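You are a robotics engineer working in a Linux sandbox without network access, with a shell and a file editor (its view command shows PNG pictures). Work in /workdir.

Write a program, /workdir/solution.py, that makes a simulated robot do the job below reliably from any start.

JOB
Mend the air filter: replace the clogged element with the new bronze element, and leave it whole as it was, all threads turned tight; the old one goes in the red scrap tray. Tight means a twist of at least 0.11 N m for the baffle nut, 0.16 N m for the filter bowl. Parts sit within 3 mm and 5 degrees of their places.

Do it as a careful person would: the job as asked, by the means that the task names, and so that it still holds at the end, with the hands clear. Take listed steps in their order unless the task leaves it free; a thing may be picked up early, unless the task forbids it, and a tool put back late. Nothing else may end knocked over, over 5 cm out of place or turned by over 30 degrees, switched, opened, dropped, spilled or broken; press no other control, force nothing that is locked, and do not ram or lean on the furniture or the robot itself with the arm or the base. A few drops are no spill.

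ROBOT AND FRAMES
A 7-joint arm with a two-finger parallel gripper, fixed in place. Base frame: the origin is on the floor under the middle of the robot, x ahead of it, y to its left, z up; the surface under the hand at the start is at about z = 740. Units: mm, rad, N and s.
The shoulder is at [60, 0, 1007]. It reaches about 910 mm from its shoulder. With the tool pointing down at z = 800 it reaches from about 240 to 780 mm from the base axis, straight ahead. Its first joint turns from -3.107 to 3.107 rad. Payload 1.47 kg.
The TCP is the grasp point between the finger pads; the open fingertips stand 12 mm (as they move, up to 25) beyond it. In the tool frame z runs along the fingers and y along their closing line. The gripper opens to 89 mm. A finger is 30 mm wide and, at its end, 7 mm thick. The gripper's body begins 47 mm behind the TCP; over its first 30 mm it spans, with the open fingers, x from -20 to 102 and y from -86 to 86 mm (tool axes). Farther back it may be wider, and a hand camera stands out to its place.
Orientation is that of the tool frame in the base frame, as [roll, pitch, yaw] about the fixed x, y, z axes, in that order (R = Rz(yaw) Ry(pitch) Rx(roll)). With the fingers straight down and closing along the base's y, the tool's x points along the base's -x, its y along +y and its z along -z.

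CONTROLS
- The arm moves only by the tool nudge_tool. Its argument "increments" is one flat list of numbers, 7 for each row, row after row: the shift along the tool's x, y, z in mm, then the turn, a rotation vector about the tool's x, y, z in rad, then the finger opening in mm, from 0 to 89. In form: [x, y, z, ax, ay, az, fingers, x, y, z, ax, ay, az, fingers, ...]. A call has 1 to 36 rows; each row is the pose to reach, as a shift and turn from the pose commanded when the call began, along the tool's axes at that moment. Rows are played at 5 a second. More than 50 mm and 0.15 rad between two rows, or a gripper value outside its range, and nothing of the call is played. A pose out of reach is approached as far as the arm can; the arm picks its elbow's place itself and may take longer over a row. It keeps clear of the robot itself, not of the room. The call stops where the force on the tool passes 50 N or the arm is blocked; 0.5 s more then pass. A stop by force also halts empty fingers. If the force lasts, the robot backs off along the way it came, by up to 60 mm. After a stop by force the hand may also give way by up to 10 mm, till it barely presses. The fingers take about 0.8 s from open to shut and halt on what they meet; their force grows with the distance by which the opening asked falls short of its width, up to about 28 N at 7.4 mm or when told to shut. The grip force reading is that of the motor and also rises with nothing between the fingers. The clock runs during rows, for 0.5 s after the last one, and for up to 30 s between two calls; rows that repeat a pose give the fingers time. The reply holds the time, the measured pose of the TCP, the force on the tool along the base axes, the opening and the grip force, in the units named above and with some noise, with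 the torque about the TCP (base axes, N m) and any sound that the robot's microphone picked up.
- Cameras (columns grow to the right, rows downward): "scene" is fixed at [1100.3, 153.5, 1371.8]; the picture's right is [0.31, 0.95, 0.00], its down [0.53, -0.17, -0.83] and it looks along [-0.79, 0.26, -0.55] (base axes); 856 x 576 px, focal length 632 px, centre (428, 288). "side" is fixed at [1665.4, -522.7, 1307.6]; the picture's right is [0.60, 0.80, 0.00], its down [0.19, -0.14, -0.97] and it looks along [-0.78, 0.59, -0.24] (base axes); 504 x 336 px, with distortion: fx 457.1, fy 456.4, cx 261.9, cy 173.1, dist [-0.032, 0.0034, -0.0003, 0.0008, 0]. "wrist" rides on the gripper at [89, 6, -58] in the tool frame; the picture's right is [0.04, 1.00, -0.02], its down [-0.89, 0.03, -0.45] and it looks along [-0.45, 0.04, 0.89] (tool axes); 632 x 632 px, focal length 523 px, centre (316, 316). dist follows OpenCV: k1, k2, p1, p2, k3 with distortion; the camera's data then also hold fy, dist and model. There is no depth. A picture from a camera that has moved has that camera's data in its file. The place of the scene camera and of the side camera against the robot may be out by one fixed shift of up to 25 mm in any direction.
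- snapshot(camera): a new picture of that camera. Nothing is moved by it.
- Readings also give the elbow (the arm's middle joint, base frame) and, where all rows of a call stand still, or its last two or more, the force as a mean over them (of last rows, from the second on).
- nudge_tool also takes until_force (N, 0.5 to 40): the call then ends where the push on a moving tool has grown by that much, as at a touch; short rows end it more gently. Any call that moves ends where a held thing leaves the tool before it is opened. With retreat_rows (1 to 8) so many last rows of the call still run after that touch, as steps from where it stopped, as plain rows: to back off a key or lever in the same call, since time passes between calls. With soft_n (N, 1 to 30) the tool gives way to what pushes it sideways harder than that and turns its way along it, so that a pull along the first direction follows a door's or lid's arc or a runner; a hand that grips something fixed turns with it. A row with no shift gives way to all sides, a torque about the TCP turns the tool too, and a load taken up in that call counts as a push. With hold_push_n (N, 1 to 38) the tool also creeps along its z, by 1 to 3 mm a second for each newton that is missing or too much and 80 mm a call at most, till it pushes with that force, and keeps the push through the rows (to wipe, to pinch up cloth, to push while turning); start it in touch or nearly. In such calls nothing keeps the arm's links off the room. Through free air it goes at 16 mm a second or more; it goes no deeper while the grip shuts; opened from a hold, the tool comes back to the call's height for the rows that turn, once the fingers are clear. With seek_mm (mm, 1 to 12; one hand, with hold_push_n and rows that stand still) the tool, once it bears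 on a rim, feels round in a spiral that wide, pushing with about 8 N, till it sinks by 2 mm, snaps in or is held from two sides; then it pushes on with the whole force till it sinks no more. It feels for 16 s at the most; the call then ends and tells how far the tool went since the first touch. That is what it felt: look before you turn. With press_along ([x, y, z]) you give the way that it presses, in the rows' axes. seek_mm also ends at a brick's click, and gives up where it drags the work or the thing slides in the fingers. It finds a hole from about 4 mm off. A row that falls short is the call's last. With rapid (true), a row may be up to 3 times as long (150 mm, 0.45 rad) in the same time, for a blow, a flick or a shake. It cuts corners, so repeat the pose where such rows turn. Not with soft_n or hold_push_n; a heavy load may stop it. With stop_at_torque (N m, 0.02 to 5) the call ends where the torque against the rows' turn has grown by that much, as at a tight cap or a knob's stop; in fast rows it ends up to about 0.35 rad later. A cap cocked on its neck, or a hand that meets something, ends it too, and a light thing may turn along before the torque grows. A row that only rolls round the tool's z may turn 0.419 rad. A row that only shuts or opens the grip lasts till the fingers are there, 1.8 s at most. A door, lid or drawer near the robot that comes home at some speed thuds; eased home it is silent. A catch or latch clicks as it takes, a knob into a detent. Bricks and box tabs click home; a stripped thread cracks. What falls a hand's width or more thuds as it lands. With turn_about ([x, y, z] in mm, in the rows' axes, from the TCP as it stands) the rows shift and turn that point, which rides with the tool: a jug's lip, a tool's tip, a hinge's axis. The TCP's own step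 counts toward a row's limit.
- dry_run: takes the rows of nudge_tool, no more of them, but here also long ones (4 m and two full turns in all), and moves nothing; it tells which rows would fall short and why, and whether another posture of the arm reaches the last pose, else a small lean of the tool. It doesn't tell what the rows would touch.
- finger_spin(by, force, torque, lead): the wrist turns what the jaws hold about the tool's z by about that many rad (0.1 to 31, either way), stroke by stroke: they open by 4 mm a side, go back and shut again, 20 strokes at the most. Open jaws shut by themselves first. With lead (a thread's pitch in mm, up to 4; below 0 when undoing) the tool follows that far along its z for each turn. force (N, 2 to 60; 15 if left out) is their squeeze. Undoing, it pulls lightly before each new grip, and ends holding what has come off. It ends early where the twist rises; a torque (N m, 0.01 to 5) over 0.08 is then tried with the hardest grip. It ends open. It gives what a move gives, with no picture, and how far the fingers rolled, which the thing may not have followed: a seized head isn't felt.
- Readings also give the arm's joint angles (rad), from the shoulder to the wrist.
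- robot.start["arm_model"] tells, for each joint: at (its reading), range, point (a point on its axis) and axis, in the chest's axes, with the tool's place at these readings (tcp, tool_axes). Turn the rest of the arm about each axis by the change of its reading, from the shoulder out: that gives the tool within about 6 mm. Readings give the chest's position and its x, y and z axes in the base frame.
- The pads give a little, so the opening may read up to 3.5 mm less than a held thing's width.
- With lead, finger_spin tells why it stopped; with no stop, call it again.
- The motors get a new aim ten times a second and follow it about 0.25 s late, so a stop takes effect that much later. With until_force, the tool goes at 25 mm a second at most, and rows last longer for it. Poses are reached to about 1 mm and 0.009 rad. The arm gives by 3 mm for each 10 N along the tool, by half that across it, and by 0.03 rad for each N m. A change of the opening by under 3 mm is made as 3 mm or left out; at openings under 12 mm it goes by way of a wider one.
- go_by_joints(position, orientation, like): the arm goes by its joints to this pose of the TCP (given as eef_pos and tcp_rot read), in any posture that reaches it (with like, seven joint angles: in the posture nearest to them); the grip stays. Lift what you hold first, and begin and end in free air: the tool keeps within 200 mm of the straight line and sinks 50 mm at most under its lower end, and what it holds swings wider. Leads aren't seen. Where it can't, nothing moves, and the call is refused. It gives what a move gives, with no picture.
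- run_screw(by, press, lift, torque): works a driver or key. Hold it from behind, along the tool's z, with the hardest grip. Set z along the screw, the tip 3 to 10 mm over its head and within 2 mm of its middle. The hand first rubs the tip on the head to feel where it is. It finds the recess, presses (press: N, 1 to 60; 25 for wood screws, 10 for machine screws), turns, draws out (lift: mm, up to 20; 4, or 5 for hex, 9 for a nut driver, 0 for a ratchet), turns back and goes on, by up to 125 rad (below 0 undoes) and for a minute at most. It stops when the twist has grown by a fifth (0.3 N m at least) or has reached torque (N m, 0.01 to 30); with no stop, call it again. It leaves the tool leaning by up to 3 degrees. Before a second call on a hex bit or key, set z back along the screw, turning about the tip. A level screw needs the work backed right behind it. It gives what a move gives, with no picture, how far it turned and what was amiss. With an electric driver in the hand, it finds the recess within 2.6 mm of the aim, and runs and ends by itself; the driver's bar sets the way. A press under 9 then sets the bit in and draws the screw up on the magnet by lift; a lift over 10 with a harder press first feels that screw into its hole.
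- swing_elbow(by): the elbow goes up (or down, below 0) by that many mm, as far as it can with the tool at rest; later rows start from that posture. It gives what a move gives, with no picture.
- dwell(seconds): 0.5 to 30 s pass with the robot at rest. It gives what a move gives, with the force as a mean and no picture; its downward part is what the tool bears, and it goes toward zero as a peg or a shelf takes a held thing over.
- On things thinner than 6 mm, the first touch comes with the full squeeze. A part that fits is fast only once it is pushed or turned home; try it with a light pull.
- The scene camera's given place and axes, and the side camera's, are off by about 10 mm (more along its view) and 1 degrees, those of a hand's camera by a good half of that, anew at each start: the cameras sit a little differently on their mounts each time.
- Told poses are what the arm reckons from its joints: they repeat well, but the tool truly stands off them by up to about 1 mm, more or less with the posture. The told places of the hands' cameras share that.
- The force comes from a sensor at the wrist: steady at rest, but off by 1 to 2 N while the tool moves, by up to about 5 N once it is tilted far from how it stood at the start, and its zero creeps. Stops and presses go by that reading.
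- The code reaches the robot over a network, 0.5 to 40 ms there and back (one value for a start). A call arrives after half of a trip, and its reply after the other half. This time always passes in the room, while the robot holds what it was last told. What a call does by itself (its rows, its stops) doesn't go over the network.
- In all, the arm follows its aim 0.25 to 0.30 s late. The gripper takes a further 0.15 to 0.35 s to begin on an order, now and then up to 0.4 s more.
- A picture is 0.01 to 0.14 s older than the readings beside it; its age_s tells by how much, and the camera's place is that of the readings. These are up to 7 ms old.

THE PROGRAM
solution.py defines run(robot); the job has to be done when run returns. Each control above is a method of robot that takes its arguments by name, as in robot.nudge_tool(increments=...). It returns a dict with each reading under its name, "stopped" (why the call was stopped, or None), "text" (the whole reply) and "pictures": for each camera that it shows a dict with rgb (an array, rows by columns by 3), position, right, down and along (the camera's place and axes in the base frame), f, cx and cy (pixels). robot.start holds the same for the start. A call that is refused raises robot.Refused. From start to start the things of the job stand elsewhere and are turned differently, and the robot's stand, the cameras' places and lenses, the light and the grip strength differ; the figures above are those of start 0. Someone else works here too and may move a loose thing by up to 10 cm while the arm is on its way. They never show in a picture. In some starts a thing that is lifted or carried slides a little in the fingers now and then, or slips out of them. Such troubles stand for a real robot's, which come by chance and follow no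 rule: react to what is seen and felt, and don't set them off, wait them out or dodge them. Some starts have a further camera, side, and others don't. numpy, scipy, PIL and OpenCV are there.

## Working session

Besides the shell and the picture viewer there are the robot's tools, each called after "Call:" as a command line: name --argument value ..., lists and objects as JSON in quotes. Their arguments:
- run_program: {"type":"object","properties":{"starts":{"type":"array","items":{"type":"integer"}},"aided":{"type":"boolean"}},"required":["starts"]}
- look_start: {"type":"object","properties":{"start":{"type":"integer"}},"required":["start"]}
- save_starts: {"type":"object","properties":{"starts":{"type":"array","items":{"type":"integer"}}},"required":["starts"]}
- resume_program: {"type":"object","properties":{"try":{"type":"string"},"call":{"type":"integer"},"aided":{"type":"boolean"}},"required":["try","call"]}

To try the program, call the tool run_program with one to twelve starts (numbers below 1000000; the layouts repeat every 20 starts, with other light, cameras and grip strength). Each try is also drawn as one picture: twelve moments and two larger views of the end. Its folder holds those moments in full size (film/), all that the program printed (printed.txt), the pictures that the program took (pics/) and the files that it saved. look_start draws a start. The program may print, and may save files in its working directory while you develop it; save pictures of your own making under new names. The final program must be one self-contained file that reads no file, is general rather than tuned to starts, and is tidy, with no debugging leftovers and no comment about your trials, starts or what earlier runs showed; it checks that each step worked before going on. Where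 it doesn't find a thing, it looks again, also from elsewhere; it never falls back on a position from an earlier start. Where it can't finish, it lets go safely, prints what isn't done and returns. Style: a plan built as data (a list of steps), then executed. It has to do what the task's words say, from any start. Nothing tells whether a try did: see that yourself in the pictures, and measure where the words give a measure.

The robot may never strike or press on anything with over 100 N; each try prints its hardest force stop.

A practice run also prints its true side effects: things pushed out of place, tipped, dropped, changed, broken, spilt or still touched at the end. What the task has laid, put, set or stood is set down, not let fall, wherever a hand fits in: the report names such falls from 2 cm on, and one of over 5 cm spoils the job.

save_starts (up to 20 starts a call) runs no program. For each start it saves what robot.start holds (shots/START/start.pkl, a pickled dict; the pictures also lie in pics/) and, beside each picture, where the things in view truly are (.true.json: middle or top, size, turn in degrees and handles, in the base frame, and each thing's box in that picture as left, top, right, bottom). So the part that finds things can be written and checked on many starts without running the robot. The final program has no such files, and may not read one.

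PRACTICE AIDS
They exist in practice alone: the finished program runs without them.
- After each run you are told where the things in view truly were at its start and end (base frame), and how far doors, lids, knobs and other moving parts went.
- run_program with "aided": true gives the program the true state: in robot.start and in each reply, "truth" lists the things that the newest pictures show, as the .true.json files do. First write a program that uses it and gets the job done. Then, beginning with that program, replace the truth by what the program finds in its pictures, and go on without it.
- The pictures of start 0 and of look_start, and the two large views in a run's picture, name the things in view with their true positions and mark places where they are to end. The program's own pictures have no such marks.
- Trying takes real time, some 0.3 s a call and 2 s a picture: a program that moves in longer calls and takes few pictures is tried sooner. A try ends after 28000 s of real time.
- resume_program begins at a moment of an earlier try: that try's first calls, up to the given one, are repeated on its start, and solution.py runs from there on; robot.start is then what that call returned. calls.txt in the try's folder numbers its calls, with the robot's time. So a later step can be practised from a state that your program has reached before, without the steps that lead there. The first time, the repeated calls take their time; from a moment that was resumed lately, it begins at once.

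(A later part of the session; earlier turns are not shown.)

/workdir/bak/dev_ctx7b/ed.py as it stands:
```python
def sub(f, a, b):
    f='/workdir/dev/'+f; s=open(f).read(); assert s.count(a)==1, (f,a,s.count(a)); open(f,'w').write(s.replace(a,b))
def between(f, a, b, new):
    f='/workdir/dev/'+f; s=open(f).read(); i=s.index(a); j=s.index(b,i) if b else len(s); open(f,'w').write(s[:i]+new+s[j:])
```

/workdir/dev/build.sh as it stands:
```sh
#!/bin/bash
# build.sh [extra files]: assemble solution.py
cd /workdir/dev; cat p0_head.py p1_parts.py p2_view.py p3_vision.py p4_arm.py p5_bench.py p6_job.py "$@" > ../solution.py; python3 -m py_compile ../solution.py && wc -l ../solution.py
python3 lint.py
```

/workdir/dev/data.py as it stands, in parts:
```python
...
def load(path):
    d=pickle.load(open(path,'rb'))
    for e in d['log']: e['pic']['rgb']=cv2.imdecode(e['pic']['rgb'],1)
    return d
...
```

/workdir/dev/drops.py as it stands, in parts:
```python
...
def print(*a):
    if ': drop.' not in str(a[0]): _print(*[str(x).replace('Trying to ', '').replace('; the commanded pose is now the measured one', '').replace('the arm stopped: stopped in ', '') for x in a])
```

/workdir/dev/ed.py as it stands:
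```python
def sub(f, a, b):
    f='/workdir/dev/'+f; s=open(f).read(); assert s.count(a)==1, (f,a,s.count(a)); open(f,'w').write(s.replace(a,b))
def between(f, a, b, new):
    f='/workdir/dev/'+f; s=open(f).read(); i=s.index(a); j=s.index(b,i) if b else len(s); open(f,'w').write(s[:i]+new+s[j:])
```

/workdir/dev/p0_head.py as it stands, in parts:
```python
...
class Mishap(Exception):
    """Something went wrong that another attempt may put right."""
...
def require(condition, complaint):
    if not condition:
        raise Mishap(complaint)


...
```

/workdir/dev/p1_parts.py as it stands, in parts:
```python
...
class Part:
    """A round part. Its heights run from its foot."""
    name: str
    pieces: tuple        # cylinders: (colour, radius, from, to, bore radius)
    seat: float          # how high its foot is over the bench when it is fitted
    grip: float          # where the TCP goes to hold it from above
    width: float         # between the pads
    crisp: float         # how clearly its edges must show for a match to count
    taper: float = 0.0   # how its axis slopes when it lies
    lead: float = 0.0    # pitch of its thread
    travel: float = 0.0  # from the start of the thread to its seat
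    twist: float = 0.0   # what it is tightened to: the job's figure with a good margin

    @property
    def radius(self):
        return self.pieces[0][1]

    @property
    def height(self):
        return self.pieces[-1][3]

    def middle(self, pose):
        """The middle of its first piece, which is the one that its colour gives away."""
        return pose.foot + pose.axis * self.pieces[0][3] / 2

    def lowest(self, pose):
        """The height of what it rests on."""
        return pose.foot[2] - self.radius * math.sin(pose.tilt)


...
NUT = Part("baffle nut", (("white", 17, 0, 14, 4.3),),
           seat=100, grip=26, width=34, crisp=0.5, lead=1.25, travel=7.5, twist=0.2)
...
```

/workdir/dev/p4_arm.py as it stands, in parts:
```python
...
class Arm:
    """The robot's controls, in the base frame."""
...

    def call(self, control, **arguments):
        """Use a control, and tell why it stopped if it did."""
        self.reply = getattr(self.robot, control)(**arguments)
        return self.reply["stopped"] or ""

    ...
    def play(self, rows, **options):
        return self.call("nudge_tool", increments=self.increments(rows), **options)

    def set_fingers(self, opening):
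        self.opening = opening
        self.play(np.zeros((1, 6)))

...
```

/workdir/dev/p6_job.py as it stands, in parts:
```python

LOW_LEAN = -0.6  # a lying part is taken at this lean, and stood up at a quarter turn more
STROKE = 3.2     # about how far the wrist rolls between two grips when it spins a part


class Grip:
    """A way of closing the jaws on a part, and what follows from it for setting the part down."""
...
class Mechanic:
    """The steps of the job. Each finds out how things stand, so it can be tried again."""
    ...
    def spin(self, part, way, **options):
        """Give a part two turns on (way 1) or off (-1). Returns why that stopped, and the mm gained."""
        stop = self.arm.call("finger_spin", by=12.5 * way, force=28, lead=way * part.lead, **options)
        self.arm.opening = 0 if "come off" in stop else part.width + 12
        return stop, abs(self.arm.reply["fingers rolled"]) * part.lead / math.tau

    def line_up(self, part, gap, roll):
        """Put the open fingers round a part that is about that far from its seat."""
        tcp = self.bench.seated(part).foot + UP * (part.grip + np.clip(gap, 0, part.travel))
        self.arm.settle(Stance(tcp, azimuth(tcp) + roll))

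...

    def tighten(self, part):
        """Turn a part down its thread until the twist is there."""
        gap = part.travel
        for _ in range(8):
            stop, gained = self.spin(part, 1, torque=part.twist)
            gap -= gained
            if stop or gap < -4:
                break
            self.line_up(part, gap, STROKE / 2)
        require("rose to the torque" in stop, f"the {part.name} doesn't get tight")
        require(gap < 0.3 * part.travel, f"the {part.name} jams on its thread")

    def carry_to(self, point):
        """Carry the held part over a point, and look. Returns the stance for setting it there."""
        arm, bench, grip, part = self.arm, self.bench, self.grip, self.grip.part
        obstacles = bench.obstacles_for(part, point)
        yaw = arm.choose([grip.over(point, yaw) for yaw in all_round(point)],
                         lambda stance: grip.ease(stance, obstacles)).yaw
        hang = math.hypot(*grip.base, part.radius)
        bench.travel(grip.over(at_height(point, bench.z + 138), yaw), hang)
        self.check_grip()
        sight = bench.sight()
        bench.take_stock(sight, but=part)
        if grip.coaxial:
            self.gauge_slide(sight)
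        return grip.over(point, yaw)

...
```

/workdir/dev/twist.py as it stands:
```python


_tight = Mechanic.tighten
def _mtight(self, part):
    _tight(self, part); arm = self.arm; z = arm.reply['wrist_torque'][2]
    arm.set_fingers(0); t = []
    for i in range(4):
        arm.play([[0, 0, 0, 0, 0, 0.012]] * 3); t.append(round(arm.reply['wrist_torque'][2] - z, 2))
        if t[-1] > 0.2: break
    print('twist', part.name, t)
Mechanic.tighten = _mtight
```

Call:
run_program --starts '[327,328,329,330,331,332,333,334,335,336,337,339]' --aided true

```text
start 327: the program ran to its end; ended at 847 s after 307 calls; force stops 0; side effects: none; picture: runs/046_start327/film.png
truly, at the start (base frame, mm): bronze element middle [189.0, 540.0, 767.0], turned 128.0 degrees; baffle nut middle [143.0, 466.0, 855.0], turned -37.0 degrees; filter bowl middle [143.0, 466.0, 848.0], turned 114.0 degrees; clogged element middle [143.0, 466.0, 825.0], turned 1.0 degrees; red scrap tray top [421.0, 537.0, 750.0], turned 46.0 degrees; scrap tray middle [421.0, 537.0, 761.0], turned 46.0 degrees
truly, at the end (base frame, mm): bronze element middle [143.0, 467.0, 825.0], turned 132.0 degrees; baffle nut middle [143.0, 466.0, 853.0], turned -147.0 degrees; filter bowl middle [143.0, 466.0, 848.0], turned 21.0 degrees; clogged element middle [421.0, 536.0, 771.0], turned -23.0 degrees; red scrap tray top [421.0, 537.0, 750.0], turned 46.0 degrees; scrap tray middle [421.0, 537.0, 761.0], turned 46.0 degrees; filter leaflet middle [218.0, 774.0, 879.0], turned 4.0 degrees; blue hose plug middle [795.0, 552.0, 754.0], turned 49.0 degrees; yellow hose plug middle [809.0, 614.0, 754.0], turned 56.0 degrees
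twist baffle nut [0.31]
twist filter bowl [0.26]
The filter is mended.
filter err [-0.3  0.4] z err 0.7 time 846.8 pics 42

start 328: the program ran to its end; ended at 853 s after 285 calls; force stops 0; side effects: none; picture: runs/046_start328/film.png
truly, at the start (base frame, mm): bronze element middle [426.0, -129.0, 763.0], turned 30.0 degrees; baffle nut middle [436.0, 28.0, 850.0], turned 71.0 degrees; filter bowl middle [436.0, 28.0, 845.0], turned -151.0 degrees; clogged element middle [436.0, 28.0, 821.0], turned -77.0 degrees; red scrap tray top [393.0, -308.0, 746.0], turned -67.0 degrees; scrap tray middle [393.0, -308.0, 757.0], turned -67.0 degrees; filter leaflet middle [749.0, 15.0, 875.0], turned -85.0 degrees
truly, at the end (base frame, mm): bronze element middle [437.0, 28.0, 821.0], turned 71.0 degrees; baffle nut middle [436.0, 28.0, 849.0], turned 148.0 degrees; filter bowl middle [436.0, 28.0, 843.0], turned 113.0 degrees; clogged element middle [393.0, -308.0, 767.0], turned -99.0 degrees; red scrap tray top [393.0, -308.0, 746.0], turned -67.0 degrees; scrap tray middle [393.0, -308.0, 757.0], turned -67.0 degrees; blue hose plug middle [660.0, -551.0, 750.0], turned 19.0 degrees
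twist baffle nut [0.15, 0.08, 0.13, 0.29]
twist filter bowl [0.27]
The filter is mended.
filter err [-0.2  0.2] z err 0.0 time 853.4 pics 43

start 329: the program ran to its end; ended at 831 s after 295 calls; force stops 0; side effects: none; picture: runs/046_start329/film.png
truly, at the start (base frame, mm): bronze element middle [285.0, 308.0, 765.0], turned 116.0 degrees; baffle nut middle [263.0, 437.0, 853.0], turned -144.0 degrees; filter bowl middle [263.0, 437.0, 847.0], turned -137.0 degrees; clogged element middle [263.0, 437.0, 823.0], turned -13.0 degrees; red scrap tray top [437.0, 295.0, 748.0], turned -93.0 degrees
truly, at the end (base frame, mm): bronze element middle [263.0, 437.0, 823.0], turned -141.0 degrees; baffle nut middle [263.0, 437.0, 851.0], turned -93.0 degrees; filter bowl middle [263.0, 437.0, 845.0], turned 129.0 degrees; clogged element middle [437.0, 294.0, 769.0], turned -40.0 degrees; red scrap tray top [437.0, 295.0, 748.0], turned -93.0 degrees; scrap tray middle [437.0, 295.0, 759.0], turned -93.0 degrees; filter leaflet middle [418.0, 657.0, 877.0], turned -15.0 degrees
twist baffle nut [0.04, 0.04, 0.13, 0.12]
twist filter bowl [0.26]
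The filter is mended.
filter err [0.2 0.2] z err 0.4 time 831.4 pics 42

start 330: the program ran to its end; ended at 917 s after 292 calls; force stops 0; side effects: none; picture: runs/046_start330/film.png
truly, at the start (base frame, mm): bronze element middle [667.0, 9.0, 763.0], turned -137.0 degrees; baffle nut middle [476.0, 257.0, 849.0], turned -36.0 degrees; filter bowl middle [476.0, 257.0, 845.0], turned -102.0 degrees; clogged element middle [476.0, 257.0, 821.0], turned -36.0 degrees; red scrap tray top [641.0, 149.0, 746.0], turned 25.0 degrees
truly, at the end (base frame, mm): bronze element middle [476.0, 257.0, 821.0], turned -73.0 degrees; baffle nut middle [476.0, 257.0, 849.0], turned 16.0 degrees; filter bowl middle [476.0, 257.0, 844.0], turned 7.0 degrees; clogged element middle [640.0, 148.0, 767.0], turned -43.0 degrees; red scrap tray top [641.0, 149.0, 746.0], turned 25.0 degrees; scrap tray middle [641.0, 149.0, 757.0], turned 25.0 degrees; filter leaflet middle [780.0, 381.0, 875.0], turned -27.0 degrees
twist baffle nut [0.23]
twist filter bowl [0.26]
The filter is mended.
filter err [ 0.8 -0.5] z err 0.5 time 917.2 pics 45

start 331: the program ran to its end; ended at 1434 s after 377 calls; force stops 0; side effects: none; picture: runs/046_start331/film.png
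truly, at the start (base frame, mm): bronze element middle [654.0, 233.0, 762.0], turned 105.0 degrees; baffle nut middle [296.0, 420.0, 850.0], turned 158.0 degrees; filter bowl middle [296.0, 420.0, 844.0], turned -119.0 degrees; clogged element middle [296.0, 420.0, 820.0], turned -6.0 degrees; red scrap tray top [551.0, 482.0, 745.0], turned 170.0 degrees
truly, at the end (base frame, mm): bronze element middle [296.0, 421.0, 820.0], turned 145.0 degrees; baffle nut middle [296.0, 420.0, 848.0], turned -121.0 degrees; filter bowl middle [296.0, 420.0, 842.0], turned 36.0 degrees; clogged element middle [551.0, 482.0, 766.0], turned -16.0 degrees; red scrap tray top [551.0, 482.0, 745.0], turned 170.0 degrees; scrap tray middle [551.0, 482.0, 756.0], turned 170.0 degrees; filter leaflet middle [445.0, 712.0, 874.0], turned 5.0 degrees; blue hose plug middle [916.0, 432.0, 749.0], turned 43.0 degrees
Trying to put the clogged element in the scrap tray: the arm stopped: stopped in row 17: the held thing left the tool; the commanded pose is now the measured one.
Trying to put the clogged element in the scrap tray: the arm stopped: stopped in row 17: the held thing left the tool; the commanded pose is now the measured one.
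twist baffle nut [0.23]
twist filter bowl [0.26]
The filter is mended.
filter err [-1.2  0.3] z err 0.2 time 1434.4 pics 50

start 332: the program ran to its end; ended at 939 s after 319 calls; force stops 0; side effects: none; picture: runs/046_start332/film.png
truly, at the start (base frame, mm): bronze element middle [541.0, 429.0, 752.0], turned 148.0 degrees; baffle nut middle [301.0, 619.0, 838.0], turned -53.0 degrees; filter bowl middle [301.0, 619.0, 832.0], turned -53.0 degrees; clogged element middle [301.0, 619.0, 810.0], turned -53.0 degrees; red scrap tray top [314.0, 450.0, 735.0], turned 26.0 degrees; scrap tray middle [314.0, 450.0, 746.0], turned 26.0 degrees
truly, at the end (base frame, mm): bronze element middle [301.0, 619.0, 810.0], turned 91.0 degrees; baffle nut middle [301.0, 619.0, 838.0], turned 152.0 degrees; filter bowl middle [301.0, 619.0, 832.0], turned -153.0 degrees; clogged element middle [316.0, 448.0, 756.0], turned -30.0 degrees; red scrap tray top [314.0, 450.0, 735.0], turned 26.0 degrees; scrap tray middle [314.0, 450.0, 746.0], turned 26.0 degrees; filter leaflet middle [515.0, 717.0, 864.0], turned -53.0 degrees
MOVED bronze element [541. 429. 752.] [460. 426. 752.] tilt 0 t 506.2 tcp [540.  427.1 761.7]
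Trying to seat the bronze element: the bronze element has moved.
twist baffle nut [0.1, 0.15, 0.14, 0.12]
twist filter bowl [0.26]
The filter is mended.
filter err [0.1 0.1] z err -0.2 time 938.9 pics 47

start 333: the program ran to its end; ended at 910 s after 303 calls; force stops 0; side effects: none; picture: runs/046_start333/film.png
truly, at the start (base frame, mm): bronze element middle [258.0, 408.0, 752.0], turned -63.0 degrees; baffle nut middle [24.0, 504.0, 838.0], turned 6.0 degrees; filter bowl middle [24.0, 504.0, 833.0], turned 161.0 degrees; clogged element middle [24.0, 504.0, 810.0], turned 6.0 degrees; red scrap tray top [183.0, 547.0, 735.0], turned 127.0 degrees; scrap tray middle [183.0, 547.0, 746.0], turned 127.0 degrees
truly, at the end (base frame, mm): bronze element middle [23.0, 504.0, 810.0], turned 53.0 degrees; baffle nut middle [24.0, 504.0, 838.0], turned 65.0 degrees; filter bowl middle [24.0, 504.0, 832.0], turned 71.0 degrees; clogged element middle [183.0, 544.0, 756.0], turned -10.0 degrees; red scrap tray top [183.0, 547.0, 735.0], turned 127.0 degrees; scrap tray middle [183.0, 547.0, 746.0], turned 127.0 degrees; filter leaflet middle [38.0, 816.0, 864.0], turned -4.0 degrees
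twist baffle nut [0.19, 0.25]
twist filter bowl [0.25]
The filter is mended.
filter err [-1.2 -0.1] z err 0.3 time 909.8 pics 42

start 334: the program ran to its end; ended at 887 s after 315 calls; force stops 0; side effects: none; picture: runs/046_start334/film.png
truly, at the start (base frame, mm): bronze element middle [259.0, 451.0, 758.0], turned -33.0 degrees; baffle nut middle [32.0, 465.0, 845.0], turned -57.0 degrees; filter bowl middle [32.0, 465.0, 838.0], turned 7.0 degrees; clogged element middle [32.0, 465.0, 816.0], turned 7.0 degrees; red scrap tray top [179.0, 526.0, 741.0], turned -160.0 degrees; filter leaflet middle [-14.0, 773.0, 870.0], turned -1.0 degrees
truly, at the end (base frame, mm): bronze element middle [33.0, 465.0, 816.0], turned 49.0 degrees; baffle nut middle [32.0, 465.0, 844.0], turned -174.0 degrees; filter bowl middle [32.0, 465.0, 839.0], turned -86.0 degrees; clogged element middle [180.0, 526.0, 762.0], turned -9.0 degrees; red scrap tray top [179.0, 526.0, 741.0], turned -160.0 degrees; scrap tray middle [179.0, 526.0, 752.0], turned -160.0 degrees; filter leaflet middle [-14.0, 773.0, 870.0], turned -1.0 degrees
MOVED bronze element [259. 451. 758.] [295. 376. 758.] tilt 0 t 453.0 tcp [259.6 451.6 767.9]
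Trying to seat the bronze element: the bronze element has moved.
twist baffle nut [0.17, 0.29]
twist filter bowl [0.25]
The filter is mended.
filter err [ 0.4 -0.4] z err 0.3 time 886.8 pics 47

start 335: the program ran to its end; ended at 935 s after 295 calls; force stops 0; side effects: none; picture: runs/046_start335/film.png
truly, at the start (base frame, mm): bronze element middle [325.0, 548.0, 755.0], turned 4.0 degrees; baffle nut middle [146.0, 520.0, 841.0], turned 2.0 degrees; filter bowl middle [146.0, 520.0, 837.0], turned -172.0 degrees; clogged element middle [146.0, 520.0, 813.0], turned 2.0 degrees; red scrap tray top [349.0, 453.0, 738.0], turned -169.0 degrees
truly, at the end (base frame, mm): bronze element middle [146.0, 521.0, 813.0], turned -26.0 degrees; baffle nut middle [146.0, 520.0, 841.0], turned 77.0 degrees; filter bowl middle [146.0, 520.0, 836.0], turned 155.0 degrees; clogged element middle [349.0, 452.0, 759.0], turned -9.0 degrees; red scrap tray top [349.0, 453.0, 738.0], turned -169.0 degrees; scrap tray middle [349.0, 453.0, 749.0], turned -169.0 degrees; filter leaflet middle [155.0, 747.0, 867.0], turned 17.0 degrees
twist baffle nut [0.05, 0.28]
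twist filter bowl [0.27]
The filter is mended.
filter err [-0.3  0.3] z err 0.6 time 935.1 pics 42

start 336: the program ran to its end; ended at 944 s after 321 calls; force stops 0; side effects: none; picture: runs/046_start336/film.png
truly, at the start (base frame, mm): bronze element middle [506.0, 467.0, 764.0], turned -21.0 degrees; baffle nut middle [111.0, 465.0, 852.0], turned 151.0 degrees; filter bowl middle [111.0, 465.0, 846.0], turned -95.0 degrees; clogged element middle [111.0, 465.0, 822.0], turned -1.0 degrees; red scrap tray top [359.0, 541.0, 747.0], turned -106.0 degrees; scrap tray middle [359.0, 541.0, 758.0], turned -106.0 degrees
truly, at the end (base frame, mm): bronze element middle [110.0, 466.0, 822.0], turned 16.0 degrees; baffle nut middle [111.0, 465.0, 850.0], turned -133.0 degrees; filter bowl middle [111.0, 465.0, 844.0], turned 17.0 degrees; clogged element middle [360.0, 540.0, 768.0], turned -1.0 degrees; red scrap tray top [359.0, 541.0, 747.0], turned -106.0 degrees; scrap tray middle [359.0, 541.0, 758.0], turned -106.0 degrees; filter leaflet middle [189.0, 778.0, 876.0], turned -3.0 degrees; yellow hose plug middle [756.0, 653.0, 751.0], turned 49.0 degrees
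twist baffle nut [0.08, 0.02, 0.09, 0.13]
twist filter bowl [0.27]
The filter is mended.
filter err [-1.4 -0.3] z err 0.1 time 944.3 pics 45

start 337: the program ran to its end; ended at 875 s after 298 calls; force stops 0; side effects: none; picture: runs/046_start337/film.png
truly, at the start (base frame, mm): bronze element middle [161.0, 364.0, 767.0], turned 115.0 degrees; baffle nut middle [100.0, 472.0, 853.0], turned 96.0 degrees; filter bowl middle [100.0, 472.0, 848.0], turned 101.0 degrees; clogged element middle [100.0, 472.0, 825.0], turned 7.0 degrees; red scrap tray top [253.0, 431.0, 750.0], turned 100.0 degrees; scrap tray middle [253.0, 431.0, 761.0], turned 100.0 degrees
truly, at the end (base frame, mm): bronze element middle [100.0, 472.0, 825.0], turned 140.0 degrees; baffle nut middle [100.0, 472.0, 853.0], turned 172.0 degrees; filter bowl middle [100.0, 472.0, 847.0], turned 8.0 degrees; clogged element middle [253.0, 431.0, 771.0], turned -24.0 degrees; red scrap tray top [253.0, 431.0, 750.0], turned 100.0 degrees; scrap tray middle [253.0, 431.0, 761.0], turned 100.0 degrees; filter leaflet middle [288.0, 749.0, 878.0], turned 8.0 degrees
twist baffle nut [0.26]
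twist filter bowl [0.25]
The filter is mended.
filter err [-0.2 -0.6] z err 0.0 time 874.9 pics 42

start 339: the program ran to its end; ended at 862 s after 318 calls; force stops 0; side effects: none; picture: runs/046_start339/film.png
truly, at the start (base frame, mm): bronze element middle [563.0, 392.0, 756.0], turned 51.0 degrees; baffle nut middle [177.0, 461.0, 844.0], turned -3.0 degrees; filter bowl middle [177.0, 461.0, 837.0], turned -12.0 degrees; clogged element middle [177.0, 461.0, 814.0], turned -12.0 degrees; red scrap tray top [431.0, 491.0, 739.0], turned -117.0 degrees; scrap tray middle [431.0, 491.0, 750.0], turned -117.0 degrees
truly, at the end (base frame, mm): bronze element middle [177.0, 461.0, 814.0], turned 88.0 degrees; baffle nut middle [177.0, 461.0, 842.0], turned -108.0 degrees; filter bowl middle [177.0, 461.0, 837.0], turned -105.0 degrees; clogged element middle [431.0, 491.0, 760.0], turned -24.0 degrees; red scrap tray top [431.0, 491.0, 739.0], turned -117.0 degrees; scrap tray middle [431.0, 491.0, 750.0], turned -117.0 degrees; filter leaflet middle [425.0, 756.0, 868.0], turned -12.0 degrees; yellow hose plug middle [822.0, 461.0, 743.0], turned 85.0 degrees
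twist baffle nut [0.18, 0.37]
twist filter bowl [0.26]
The filter is mended.
filter err [ 0.4 -0.2] z err 0.6 time 862.0 pics 45
```

```bash
cd /workdir; cp bak/solution_ctx7b.py solution.py
```

```text
(no output)
```

```bash
cd /workdir; for s in 329 332 336; do grep "finger_spin" runs/046_start$s/calls.txt | tr '\n' ';'; echo; grep "tighten>spin\|_mtight" runs/046_start$s/trace.txt | grep -v line_up | sed "s/{'by.*} //; s/j \[.*\] ln\S*//" | head -10 | cut -c1-200; done
cat > solution.py <<'E'
import numpy as np
def angle(robot, name):
    t = robot.snapshot(camera="wrist")["truth"]
    for th in (t["things"] if isinstance(t, dict) else t):
        if th["name"] == name: return th["yaw"]
def run(robot):
    print(robot.start["stopped"], robot.start["wrist_torque"])
    name = "baffle nut"
    print(angle(robot, name))
    r = robot.nudge_tool(increments=[0,0,0,0,0,0,0])
    print(r["wrist_torque"], r["wrist_force"], angle(robot, name))
    o = []
    for i in range(30):
        r = robot.nudge_tool(increments=[0,0,0,0,0,0.012 if i < 6 else 0.035,0]*3)
        o.append((round(np.degrees(r["tcp_rot"][2]).item(), 1), r["wrist_torque"][2], angle(robot, name)))
        if abs(r["wrist_torque"][2]) > 0.33: break
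    print(o)
E
```

```text
50 127.9 s finger_spin;53 144.6 s finger_spin;89 256.8 s finger_spin;92 317.2 s finger_spin;95 333.5 s finger_spin;219 557.8 s finger_spin;222 607.4 s finger_spin;225 658.0 s finger_spin;228 677.4 s finger_spin;272 785.7 s finger_spin;274 805.8 s finger_spin;
557.8 finger_spin _mtight>tighten>spin [263.3 437.2 133. ] w 52.4 0.0 F [-0.3, 0.1, -0.4] Tz 0.0  12.5 
607.4 finger_spin _mtight>tighten>spin [263.5 437.1 129.2] w 52.4 0.0 F [-0.4, 0.1, -0.1] Tz 0.0  12.5 
658.0 finger_spin _mtight>tighten>spin [262.7 437.3 126.6] w 52.4 0.0 F [-0.1, 0.4, -0.5] Tz 0.0  12.5 
677.4 finger_spin _mtight>tighten>spin [263.  437.2 126.2] w 52.4 0.1 F [-0.1, 0.3, -0.9] Tz 0.0  0.3 the twist at the wrist rose to the torque asked for
679.3 nudge_tool mount>_mtight>set_fingers  [263.  437.4 126.2] w 34.3 27.6 F [-0.6, -1.2, 1.9] Tz -0.0   
680.4 nudge_tool mount>_mtight  [263.  437.3 126.1] w 34.3 27.6 F [0.1, 0.5, 0.0] Tz 0.0   
681.6 nudge_tool mount>_mtight  [263.  437.4 126.1] w 34.3 27.4 F [-0.7, -0.9, 0.3] Tz 0.0   
682.7 nudge_tool mount>_mtight  [263.  437.4 126.1] w 34.3 27.9 F [-1.0, -1.0, 0.6] Tz 0.1   
683.9 nudge_tool mount>_mtight  [263.  437.4 126. ] w 34.3 27.9 F [0.4, 1.5, -0.4] Tz 0.1   
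785.7 finger_spin _mtight>tighten>spin [263.4 437.7 115.6] w 65.1 0.1 F [-0.3, 0.7, -0.5] Tz -0.0  12.5 
57 145.4 s finger_spin;60 161.8 s finger_spin;92 266.2 s finger_spin;95 329.0 s finger_spin;99 392.3 s finger_spin;102 408.7 s finger_spin;245 661.9 s finger_spin;247 709.3 s finger_spin;250 760.1 s finger_spin;253 780.4 s finger_spin;296 891.6 s finger_spin;298 912.6 s finger_spin;
661.9 finger_spin _mtight>tighten>spin [300.7 619.  132.2] w 52.3 0.1 F [-0.2, 0.0, 0.1] Tz 0.0  12.5 
709.3 finger_spin _mtight>tighten>spin [301.6 619.2 129.5] w 52.3 0.0 F [0.1, -0.2, 0.1] Tz 0.0  12.5 
760.1 finger_spin _mtight>tighten>spin [301.7 618.9 126.7] w 52.3 0.1 F [-0.3, -0.1, -0.1] Tz 0.0  12.5 
780.4 finger_spin _mtight>tighten>spin [300.6 619.4 125.8] w 52.3 0.0 F [-0.4, -0.1, 0.1] Tz 0.0  0.2 the twist at the wrist rose to the torque asked for
781.8 nudge_tool mount>_mtight>set_fingers  [300.6 619.4 125.9] w 34.3 28.0 F [-0.5, 1.2, 0.1] Tz -0.1   
782.9 nudge_tool mount>_mtight  [300.6 619.4 125.8] w 34.3 27.9 F [0.2, -0.2, 1.0] Tz 0.1   
784.1 nudge_tool mount>_mtight  [300.7 619.4 125.8] w 34.1 28.4 F [-0.9, -0.5, 0.2] Tz 0.2   
785.3 nudge_tool mount>_mtight  [300.7 619.5 125.7] w 34.1 28.0 F [0.2, -0.3, 1.1] Tz 0.2   
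786.7 nudge_tool mount>_mtight  [300.6 619.4 125.7] w 34.1 28.0 F [0.0, 1.5, 0.3] Tz 0.1   
891.6 finger_spin _mtight>tighten>spin [301.1 619.4 116.4] w 64.3 0.1 F [-0.4, -0.2, 0.2] Tz 0.0  12.5 
60 144.2 s finger_spin;64 219.3 s finger_spin;67 236.0 s finger_spin;97 337.2 s finger_spin;100 398.4 s finger_spin;103 414.7 s finger_spin;243 665.5 s finger_spin;245 713.9 s finger_spin;248 764.7 s finger_spin;251 784.3 s finger_spin;299 899.1 s finger_spin;301 919.7 s finger_spin;
665.5 finger_spin _mtight>tighten>spin [110.3 464.7 130.9] w 52.6 0.1 F [0.4, 0.3, 0.3] Tz -0.0  12.5 
713.9 finger_spin _mtight>tighten>spin [110.3 465.1 129.6] w 52.6 0.0 F [0.3, 0.3, 0.3] Tz -0.0  12.5 
764.7 finger_spin _mtight>tighten>spin [110.3 464.5 126.7] w 52.6 0.2 F [0.4, 0.2, 0.4] Tz -0.0  12.5 
784.3 finger_spin _mtight>tighten>spin [109.4 465.  126. ] w 52.9 0.1 F [0.2, 0.4, 0.3] Tz 0.0  0.2 the twist at the wrist rose to the torque asked for
786.2 nudge_tool mount>_mtight>set_fingers  [109.3 464.9 126. ] w 34.9 26.5 F [0.3, 1.9, 0.3] Tz -0.0   
787.4 nudge_tool mount>_mtight  [109.3 465.  126. ] w 34.9 26.3 F [0.4, 1.0, 0.8] Tz 0.1   
788.5 nudge_tool mount>_mtight  [109.3 465.  125.9] w 34.9 26.9 F [0.5, -1.3, 2.6] Tz 0.0   
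789.7 nudge_tool mount>_mtight  [109.3 465.  125.9] w 34.9 26.4 F [0.5, 2.1, 0.4] Tz 0.1   
790.8 nudge_tool mount>_mtight  [109.2 465.  125.9] w 34.9 25.9 F [0.3, 2.1, 0.5] Tz 0.1   
899.1 finger_spin _mtight>tighten>spin [110.1 464.6 116.8] w 64.8 0.2 F [0.5, 0.5, 0.4] Tz 0.0  12.5 
```

Call:
resume_program --try "046_start329" --call 228 --aided true

```text
start 329: the program ran to its end; ended at 691 s after 23 calls; force stops 0; side effects: af baffle is still touched; picture: runs/047_start329/film.png
truly, at the start (base frame, mm): bronze element middle [285.0, 308.0, 765.0], turned 116.0 degrees; baffle nut middle [263.0, 437.0, 853.0], turned -144.0 degrees; filter bowl middle [263.0, 437.0, 847.0], turned -137.0 degrees; clogged element middle [263.0, 437.0, 823.0], turned -13.0 degrees; red scrap tray top [437.0, 295.0, 748.0], turned -93.0 degrees
truly, at the end (base frame, mm): bronze element middle [263.0, 437.0, 823.0], turned -141.0 degrees; baffle nut middle [263.0, 437.0, 851.0], turned -100.0 degrees; filter bowl middle [108.0, 451.0, 797.0], turned -36.0 degrees; clogged element middle [437.0, 294.0, 769.0], turned -40.0 degrees; red scrap tray top [437.0, 295.0, 748.0], turned -93.0 degrees; scrap tray middle [437.0, 295.0, 759.0], turned -93.0 degrees; filter leaflet middle [418.0, 657.0, 877.0], turned -15.0 degrees
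the twist at the wrist rose to the torque asked for [-0.04, -0.01, 0.0]
-90.0
[-0.32, 0.08, -0.03] [1.3, 3.1, -0.6] -90.0
[(135.5, 0.01, -92.0), (135.1, 0.06, -92.0), (134.6, 0.11, -92.0), (133.7, 0.05, -93.0), (133.3, 0.21, -93.0), (132.5, 0.13, -93.0), (130.5, 0.22, -95.0), (128.7, 0.32, -97.0), (126.7, 0.3, -98.0), (124.7, 0.4, -100.0)]
```

Call:
resume_program --try "046_start336" --call 251 --aided true

```text
start 336: the program ran to its end; ended at 799 s after 25 calls; force stops 0; side effects: af baffle is still touched; picture: runs/048_start336/film.png
truly, at the start (base frame, mm): bronze element middle [506.0, 467.0, 764.0], turned -21.0 degrees; baffle nut middle [111.0, 465.0, 852.0], turned 151.0 degrees; filter bowl middle [111.0, 465.0, 846.0], turned -95.0 degrees; clogged element middle [111.0, 465.0, 822.0], turned -1.0 degrees; red scrap tray top [359.0, 541.0, 747.0], turned -106.0 degrees; scrap tray middle [359.0, 541.0, 758.0], turned -106.0 degrees
truly, at the end (base frame, mm): bronze element middle [110.0, 466.0, 822.0], turned 16.0 degrees; baffle nut middle [111.0, 465.0, 850.0], turned -139.0 degrees; filter bowl middle [218.0, 589.0, 796.0], turned -178.0 degrees; clogged element middle [360.0, 540.0, 768.0], turned -1.0 degrees; scrap tray middle [359.0, 541.0, 758.0], turned -106.0 degrees; filter leaflet middle [189.0, 778.0, 876.0], turned -3.0 degrees
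the twist at the wrist rose to the torque asked for [-0.05, 0.04, 0.0]
-132.0
[0.32, 0.01, -0.1] [0.1, 0.3, 0.3] -132.0
[(159.5, 0.07, -132.0), (158.9, 0.06, -132.0), (158.3, 0.05, -132.0), (157.3, -0.08, -133.0), (156.9, 0.03, -133.0), (156.2, 0.03, -133.0), (154.1, 0.1, -133.0), (152.3, 0.18, -134.0), (150.4, 0.18, -136.0), (148.4, 0.3, -137.0), (146.6, 0.4, -139.0)]
```

Call:
resume_program --try "046_start332" --call 253 --aided true

```text
start 332: the program ran to its end; ended at 791 s after 17 calls; force stops 0; side effects: af baffle is still touched; picture: runs/049_start332/film.png
truly, at the start (base frame, mm): bronze element middle [541.0, 429.0, 752.0], turned 148.0 degrees; baffle nut middle [301.0, 619.0, 838.0], turned -53.0 degrees; filter bowl middle [301.0, 619.0, 832.0], turned -53.0 degrees; clogged element middle [301.0, 619.0, 810.0], turned -53.0 degrees; red scrap tray top [314.0, 450.0, 735.0], turned 26.0 degrees; scrap tray middle [314.0, 450.0, 746.0], turned 26.0 degrees
truly, at the end (base frame, mm): bronze element middle [301.0, 619.0, 810.0], turned 91.0 degrees; baffle nut middle [301.0, 619.0, 838.0], turned 149.0 degrees; filter bowl middle [113.0, 585.0, 784.0], turned 43.0 degrees; clogged element middle [316.0, 448.0, 756.0], turned -30.0 degrees; red scrap tray top [314.0, 450.0, 735.0], turned 26.0 degrees; scrap tray middle [314.0, 450.0, 746.0], turned 26.0 degrees; filter leaflet middle [515.0, 717.0, 864.0], turned -53.0 degrees
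the twist at the wrist rose to the torque asked for [0.01, -0.07, 0.01]
153.0
[0.22, -0.27, -0.07] [-0.8, 1.1, 0.0] 153.0
[(138.4, 0.19, 153.0), (138.1, 0.02, 153.0), (137.2, 0.06, 152.0), (136.5, 0.27, 152.0), (136.0, 0.08, 151.0), (135.2, 0.06, 151.0), (133.3, 0.38, 149.0)]
```

```bash
cd /workdir; cat > solution.py <<'E'
import numpy as np
def angle(robot, name="baffle nut"):
    t = robot.snapshot(camera="wrist")["truth"]
    for th in (t["things"] if isinstance(t, dict) else t):
        if th["name"] == name: return th["yaw"]
def run(robot):
    t = robot.snapshot(camera="wrist")["truth"]
    print([th for th in (t["things"] if isinstance(t, dict) else t) if th["name"] == "baffle nut"])
    r = robot.nudge_tool(increments=[0,0,0,0,0,0,0])
    r = robot.nudge_tool(increments=[x for k in (1,2,3,4,5,6,6) for x in (0,0,0,0,0,-0.15*k,0)])
    print([k for k in r if k not in ('pictures','truth')])
    o = []
    for i in range(26):
        T = []
        for j in range(5):
            r = robot.nudge_tool(increments=[0,0,0,0,0,0.012,0]); T.append(r["wrist_torque"][2])
        o.append("%d %d %.2f %.2f" % (np.degrees(r["tcp_rot"][2]), angle(robot), np.mean(T), np.std(T)) + (" SOUND" if "sound" in r["text"] or "crack" in r["text"] else ""))
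    print(" | ".join(o))
    r = robot.nudge_tool(increments=[0,0,0,0,0,0,50]); print(angle(robot))
E
```

```text
(no output)
```

Call:
resume_program --try "046_start329" --call 228 --aided true

```text
start 329: the program ran to its end; ended at 781 s after 161 calls; force stops 0; side effects: none; picture: runs/050_start329/film.png
truly, at the start (base frame, mm): bronze element middle [285.0, 308.0, 765.0], turned 116.0 degrees; baffle nut middle [263.0, 437.0, 853.0], turned -144.0 degrees; filter bowl middle [263.0, 437.0, 847.0], turned -137.0 degrees; clogged element middle [263.0, 437.0, 823.0], turned -13.0 degrees; red scrap tray top [437.0, 295.0, 748.0], turned -93.0 degrees
truly, at the end (base frame, mm): bronze element middle [263.0, 437.0, 823.0], turned -141.0 degrees; baffle nut middle [263.0, 437.0, 851.0], turned -106.0 degrees; filter bowl middle [108.0, 451.0, 797.0], turned -36.0 degrees; clogged element middle [437.0, 294.0, 769.0], turned -40.0 degrees; red scrap tray top [437.0, 295.0, 748.0], turned -93.0 degrees; scrap tray middle [437.0, 295.0, 759.0], turned -93.0 degrees; filter leaflet middle [418.0, 657.0, 877.0], turned -15.0 degrees
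[{'name': 'baffle nut', 'centre': [263.0, 437.0, 851.0], 'size': [35.0, 35.0, 14.0], 'yaw': -90.0, 'tilt': 0, 'foot_top_z': [844.0, 858.0]}]
['stopped', 'text', 'time', 'eef_pos', 'tcp_rot', 'wrist_force', 'wrist_torque', 'grip_width', 'grasp_force', 'joint angles', 'elbow', "joints allow a turn about the tool's z of", 'chest position', 'chest axes']
-175 -41 0.01 0.00 | -178 -45 0.01 0.01 | 177 -48 0.01 0.00 | 174 -52 0.01 0.01 | 170 -55 0.01 0.00 | 167 -59 0.01 0.00 | 163 -62 0.01 0.01 | 160 -66 0.02 0.00 | 156 -69 0.02 0.01 | 153 -73 0.02 0.00 | 149 -76 0.01 0.01 | 146 -79 0.01 0.01 | 143 -83 0.01 0.00 | 139 -86 0.02 0.01 | 136 -89 0.03 0.02 | 133 -92 0.11 0.05 | 129 -95 0.25 0.04 | 126 -97 0.28 0.07 | 123 -100 0.41 0.04 | 119 -103 0.54 0.03 | 116 -105 0.63 0.05 | 112 -105 0.50 0.06 | 109 -105 0.40 0.03 | 105 -105 0.35 0.04 | 102 -106 0.31 0.04 | 98 -106 0.21 0.04
-106.0
```

Call:
resume_program --try "043_start509" --call 245 --aided true

```text
start 509: the program ran to its end; ended at 788 s after 161 calls; force stops 0; side effects: none; picture: runs/051_start509/film.png
truly, at the start (base frame, mm): bronze element middle [285.0, 307.0, 765.0], turned 116.0 degrees; baffle nut middle [263.0, 437.0, 853.0], turned -144.0 degrees; filter bowl middle [263.0, 437.0, 847.0], turned -137.0 degrees; clogged element middle [263.0, 437.0, 823.0], turned -13.0 degrees; red scrap tray top [437.0, 294.0, 748.0], turned -93.0 degrees; scrap tray middle [437.0, 294.0, 759.0], turned -93.0 degrees
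truly, at the end (base frame, mm): bronze element middle [264.0, 438.0, 823.0], turned -141.0 degrees; baffle nut middle [263.0, 437.0, 851.0], turned -82.0 degrees; filter bowl middle [100.0, 429.0, 797.0], turned -34.0 degrees; clogged element middle [436.0, 294.0, 769.0], turned -40.0 degrees; red scrap tray top [437.0, 294.0, 748.0], turned -93.0 degrees; scrap tray middle [437.0, 294.0, 759.0], turned -93.0 degrees; filter leaflet middle [418.0, 657.0, 877.0], turned -15.0 degrees
[{'name': 'baffle nut', 'centre': [263.0, 437.0, 851.0], 'size': [35.0, 35.0, 14.0], 'yaw': -76.0, 'tilt': 0, 'foot_top_z': [844.0, 858.0]}]
['stopped', 'text', 'time', 'eef_pos', 'tcp_rot', 'wrist_force', 'wrist_torque', 'grip_width', 'grasp_force', 'joint angles', 'elbow', "joints allow a turn about the tool's z of", 'chest position', 'chest axes']
-167 -33 -0.01 0.01 | -171 -37 -0.03 0.01 | -174 -40 -0.02 0.02 | -177 -43 0.00 0.00 | 178 -47 -0.01 0.01 | 175 -50 -0.00 0.02 | 171 -54 -0.01 0.01 | 168 -58 0.01 0.00 | 165 -61 -0.01 0.01 | 161 -64 -0.01 0.04 | 158 -67 0.04 0.04 | 155 -70 0.17 0.03 | 151 -72 0.23 0.05 | 148 -75 0.37 0.05 | 145 -77 0.42 0.09 | 141 -79 0.49 0.08 | 138 -79 0.54 0.02 | 134 -79 0.46 0.01 | 131 -80 0.42 0.02 | 127 -80 0.37 0.04 | 124 -80 0.30 0.04 | 120 -80 0.21 0.04 | 117 -80 0.12 0.12 | 114 -80 0.43 0.04 | 110 -82 0.67 0.06 | 107 -82 0.53 0.06
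-82.0
```

```bash
cd /workdir/dev; python3 - <<'E'
from ed import *
between('p6_job.py','''    def tighten(self, part):''','''    def carry_to(self, point):''','''    def tighten(self, part):
        """Turn a part down its thread until it is tight."""
        gap = part.travel
        for _ in range(10):
            stop, gained = self.spin(part, 1, torque=part.twist)
            gap -= gained
            if stop and self.nip_up(part):
                require(gap < 0.3 * part.travel, f"the {part.name} jams on its thread")
                return
            require(gap > -4, f"the {part.name} doesn't take its thread")
            self.line_up(part, gap, STROKE / 2)
        raise Mishap(f"the {part.name} doesn't get tight")

    def nip_up(self, part):
        """Turn a part on, bit by bit, until it bears the proof twist at rest. Tells whether it does."""
        arm, unloaded, readings = self.arm, self.arm.twist, 0
        arm.set_fingers(0)
        for _ in range(70):
            arm.play([[0, 0, 0, 0, 0, 0 if readings else 0.012]])
            readings = readings + 1 if arm.twist - unloaded > PROOF_TWIST else 0
            if readings == PROOF_READINGS:
                break
        arm.set_fingers(part.width + 12)
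        return readings == PROOF_READINGS

''')
sub('p6_job.py','''LOW_LEAN = -0.6  # a lying part is taken at this lean, and stood up at a quarter turn more
STROKE = 3.2     # about how far the wrist rolls between two grips when it spins a part
''','''LOW_LEAN = -0.6     # a lying part is taken at this lean, and stood up at a quarter turn more
STROKE = 3.2        # about how far the wrist rolls between two grips when it spins a part
PROOF_TWIST = 0.22  # well over the 0.11 and 0.16 that the nut and the bowl have to bear
PROOF_READINGS = 4  # in a row, since a single one may be a jolt
''')
sub('p1_parts.py',"# what it is tightened to: the job's figure with a good margin","# at which spinning it on ends")
sub('p4_arm.py','''    def call(self, control''','''    @property
    def twist(self):
        return self.reply["wrist_torque"][2]

    def call(self, control''')
E
cat > nip.py <<'E'


def _angle(robot, name="baffle nut"):
    t = robot.snapshot(camera="wrist")["truth"]
    for th in (t["things"] if isinstance(t, dict) else t):
        if th["name"] == name: return th["yaw"]
def run(robot):
    m = Mechanic(robot); T = []; call = Arm.call
    def c(self, *a, **k):
        s = call(self, *a, **k); T.append(self.twist); return s
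    Arm.call = c
    a = _angle(robot); ok = m.nip_up(NUT); print(ok, a, '->', _angle(robot), T)
E
./build.sh nip.py
```

```text
1360 ../solution.py
```

Call:
resume_program --try "046_start329" --call 228 --aided true

```text
start 329: the program ran to its end; ended at 703 s after 35 calls; force stops 0; side effects: none; picture: runs/052_start329/film.png
truly, at the start (base frame, mm): bronze element middle [285.0, 308.0, 765.0], turned 116.0 degrees; baffle nut middle [263.0, 437.0, 853.0], turned -144.0 degrees; filter bowl middle [263.0, 437.0, 847.0], turned -137.0 degrees; clogged element middle [263.0, 437.0, 823.0], turned -13.0 degrees; red scrap tray top [437.0, 295.0, 748.0], turned -93.0 degrees
truly, at the end (base frame, mm): bronze element middle [263.0, 437.0, 823.0], turned -141.0 degrees; baffle nut middle [263.0, 437.0, 851.0], turned -98.0 degrees; filter bowl middle [108.0, 451.0, 797.0], turned -36.0 degrees; clogged element middle [437.0, 294.0, 769.0], turned -40.0 degrees; red scrap tray top [437.0, 295.0, 748.0], turned -93.0 degrees; scrap tray middle [437.0, 295.0, 759.0], turned -93.0 degrees; filter leaflet middle [418.0, 657.0, 877.0], turned -15.0 degrees
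True -90.0 -> -98.0 [-0.03, 0.04, 0.08, 0.1, 0.07, 0.2, 0.21, 0.22, 0.24, 0.09, 0.2, 0.18, 0.23, 0.26, 0.14, 0.31, 0.19, 0.37, 0.26, 0.23, 0.14, 0.3, 0.2, 0.24, 0.15, 0.37, 0.31, 0.19, 0.39, 0.24, 0.31, 0.36, 0.0]
```

Call:
resume_program --try "046_start336" --call 251 --aided true

```text
start 336: the program ran to its end; ended at 819 s after 44 calls; force stops 0; side effects: none; picture: runs/053_start336/film.png
truly, at the start (base frame, mm): bronze element middle [506.0, 467.0, 764.0], turned -21.0 degrees; baffle nut middle [111.0, 465.0, 852.0], turned 151.0 degrees; filter bowl middle [111.0, 465.0, 846.0], turned -95.0 degrees; clogged element middle [111.0, 465.0, 822.0], turned -1.0 degrees; red scrap tray top [359.0, 541.0, 747.0], turned -106.0 degrees; scrap tray middle [359.0, 541.0, 758.0], turned -106.0 degrees
truly, at the end (base frame, mm): bronze element middle [110.0, 466.0, 822.0], turned 15.0 degrees; baffle nut middle [111.0, 465.0, 850.0], turned -139.0 degrees; filter bowl middle [218.0, 589.0, 796.0], turned -178.0 degrees; clogged element middle [360.0, 540.0, 768.0], turned -1.0 degrees; scrap tray middle [359.0, 541.0, 758.0], turned -106.0 degrees; filter leaflet middle [189.0, 778.0, 876.0], turned -3.0 degrees
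True -132.0 -> -139.0 [-0.01, 0.06, 0.1, 0.15, 0.16, 0.14, 0.08, 0.11, 0.13, 0.17, 0.13, 0.16, 0.19, 0.16, 0.2, 0.21, 0.31, 0.15, 0.28, 0.23, 0.18, 0.26, 0.25, 0.25, 0.14, 0.23, 0.21, 0.26, 0.17, 0.35, 0.23, 0.16, 0.32, 0.19, 0.35, 0.24, 0.18, 0.45, 0.33, 0.36, 0.27, -0.01]
```

Call:
resume_program --try "046_start332" --call 253 --aided true

```text
start 332: the program ran to its end; ended at 816 s after 43 calls; force stops 0; side effects: none; picture: runs/054_start332/film.png
truly, at the start (base frame, mm): bronze element middle [541.0, 429.0, 752.0], turned 148.0 degrees; baffle nut middle [301.0, 619.0, 838.0], turned -53.0 degrees; filter bowl middle [301.0, 619.0, 832.0], turned -53.0 degrees; clogged element middle [301.0, 619.0, 810.0], turned -53.0 degrees; red scrap tray top [314.0, 450.0, 735.0], turned 26.0 degrees; scrap tray middle [314.0, 450.0, 746.0], turned 26.0 degrees
truly, at the end (base frame, mm): bronze element middle [301.0, 619.0, 810.0], turned 91.0 degrees; baffle nut middle [301.0, 619.0, 838.0], turned 144.0 degrees; filter bowl middle [113.0, 585.0, 784.0], turned 43.0 degrees; clogged element middle [316.0, 448.0, 756.0], turned -30.0 degrees; red scrap tray top [314.0, 450.0, 735.0], turned 26.0 degrees; scrap tray middle [314.0, 450.0, 746.0], turned 26.0 degrees; filter leaflet middle [515.0, 717.0, 864.0], turned -53.0 degrees
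True 153.0 -> 144.0 [-0.11, 0.2, 0.17, 0.16, 0.23, 0.29, 0.08, 0.25, 0.15, 0.23, 0.29, 0.04, 0.19, 0.28, 0.08, 0.27, 0.09, 0.35, 0.16, 0.3, 0.13, 0.15, 0.32, 0.4, 0.04, 0.25, 0.36, 0.17, 0.36, 0.14, 0.26, 0.49, 0.2, 0.41, 0.48, 0.14, 0.51, 0.41, 0.28, 0.46, 0.01]
```

Call:
resume_program --try "043_start509" --call 245 --aided true

```text
start 509: the program ran to its end; ended at 691 s after 10 calls; force stops 0; side effects: none; picture: runs/055_start509/film.png
truly, at the start (base frame, mm): bronze element middle [285.0, 307.0, 765.0], turned 116.0 degrees; baffle nut middle [263.0, 437.0, 853.0], turned -144.0 degrees; filter bowl middle [263.0, 437.0, 847.0], turned -137.0 degrees; clogged element middle [263.0, 437.0, 823.0], turned -13.0 degrees; red scrap tray top [437.0, 294.0, 748.0], turned -93.0 degrees; scrap tray middle [437.0, 294.0, 759.0], turned -93.0 degrees
truly, at the end (base frame, mm): bronze element middle [264.0, 438.0, 823.0], turned -141.0 degrees; baffle nut middle [263.0, 437.0, 851.0], turned -77.0 degrees; filter bowl middle [100.0, 429.0, 797.0], turned -34.0 degrees; clogged element middle [436.0, 294.0, 769.0], turned -40.0 degrees; red scrap tray top [437.0, 294.0, 748.0], turned -93.0 degrees; scrap tray middle [437.0, 294.0, 759.0], turned -93.0 degrees; filter leaflet middle [418.0, 657.0, 877.0], turned -15.0 degrees
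True -76.0 -> -77.0 [-0.12, 0.34, 0.2, 0.5, 0.48, 0.3, 0.36, -0.02]
```

```bash
cd /workdir/dev; cat mkresume.py; grep -n "mount>set_aside>locate\|scrap>locate" ../runs/046_start329/trace.txt | cut -c1-120 | head; python3 - <<'E'
import pickle,glob
for f in sorted(glob.glob('/workdir/runs/04[16]_*/log.pkl')):
    L=pickle.load(open(f,'rb'))['log']
    o=[]
    for n in ('baffle nut','filter bowl'):
        i=[i for i,e in enumerate(L) if e['held']==n and 'lower_onto' in e['tag']][-1]
        e=[e for e in L[i:] if 'check_seat' in e['tag']][1]
        o.append((L[i]['known'][n]['yaw']-e['known'][n]['yaw'])%360)
        if n=='baffle nut': o.append(('el',(L[i]['known']['bronze element']['yaw']-L[-1]['known']['bronze element']['yaw'])))
    print(f[14:26],o)
E
```

```text
# mkresume.py RUN first_step_index [time]: writes dev/res.py, a harness that restores the bench and runs the plan from a step on
from view import *
import base64, pickle
d=load(f'/workdir/runs/{sys.argv[1]}/log.pkl'); b=bench_of(d); t=float(sys.argv[3])
S=[sight_of(d,i) for i,e in enumerate(d['log']) if e['tag'].endswith('survey')][-7:]
housing=fit_housing(S,b.filter)
known=[e for e in d['log'] if e['time']<=t][-1]['known']
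places={n:[*known[n]['centre'][:2],d['T']+(PARTS[n].seat if apart(known[n]['centre'],b.filter)<5 else 0)] for n in PARTS if n in known}
st={k:np.asarray(v).round(5).tolist() for k,v in dict(filter=b.filter,colour=b.colour,mount=b.mount,leaflet=b.leaflet,ground=b.ground,tray=b.tray,housing=housing).items()}
open('/workdir/dev/res.py','w').write(f'''
def _restore(self):
    b = self.bench; b.z = {float(b.z)}
    for k, v in {st}.items(): setattr(b, k, np.array(v))
    b.places = {{p: Pose(np.array({ {k:[float(x) for x in v] for k,v in places.items()} }[p.name]), UP) for p in (BOWL, NUT, OLD, NEW)}}
PLAN[:{sys.argv[2]}] = [Step('restore', _restore)]
''')
150:   picture 15 wrist scrap>locate_tray
154:   picture 16 wrist scrap>locate
199:   picture 20 wrist scrap>locate_tray
204:   picture 21 wrist scrap>locate
213:   picture 22 wrist mount>set_aside>locate
267:   picture 28 wrist mount>set_aside>locate
327:   picture 34 wrist mount>set_aside>locate
377:   picture 40 wrist scrap>locate_tray
380:   picture 41 wrist scrap>locate
041_start303 [359.0, ('el', 0.0), 175.0]
041_start309 [8.0, ('el', 0.0), 175.0]
041_start312 [8.0, ('el', 0.0), 175.0]
041_start313 [9.0, ('el', 0.0), 174.0]
041_start314 [8.0, ('el', 0.0), 174.0]
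041_start315 [8.0, ('el', 0.0), 190.0]
041_start316 [4.0, ('el', 0.0), 176.0]
041_start317 [11.0, ('el', 0.0), 175.0]
041_start318 [5.0, ('el', 0.0), 176.0]
041_start319 [9.0, ('el', 0.0), 177.0]
041_start438 [359.0, ('el', 0.0), 174.0]
041_start474 [10.0, ('el', 0.0), 176.0]
046_start327 [8.0, ('el', 0.0), 176.0]
046_start328 [5.0, ('el', 0.0), 176.0]
046_start329 [2.0, ('el', 0.0), 176.0]
046_start330 [7.0, ('el', 0.0), 177.0]
046_start331 [4.0, ('el', 0.0), 175.0]
046_start332 [3.0, ('el', 0.0), 176.0]
046_start333 [9.0, ('el', 0.0), 176.0]
046_start334 [10.0, ('el', 0.0), 176.0]
046_start335 [5.0, ('el', 0.0), 177.0]
046_start336 [3.0, ('el', 0.0), 174.0]
046_start337 [7.0, ('el', 0.0), 174.0]
046_start339 [9.0, ('el', 0.0), 176.0]
```

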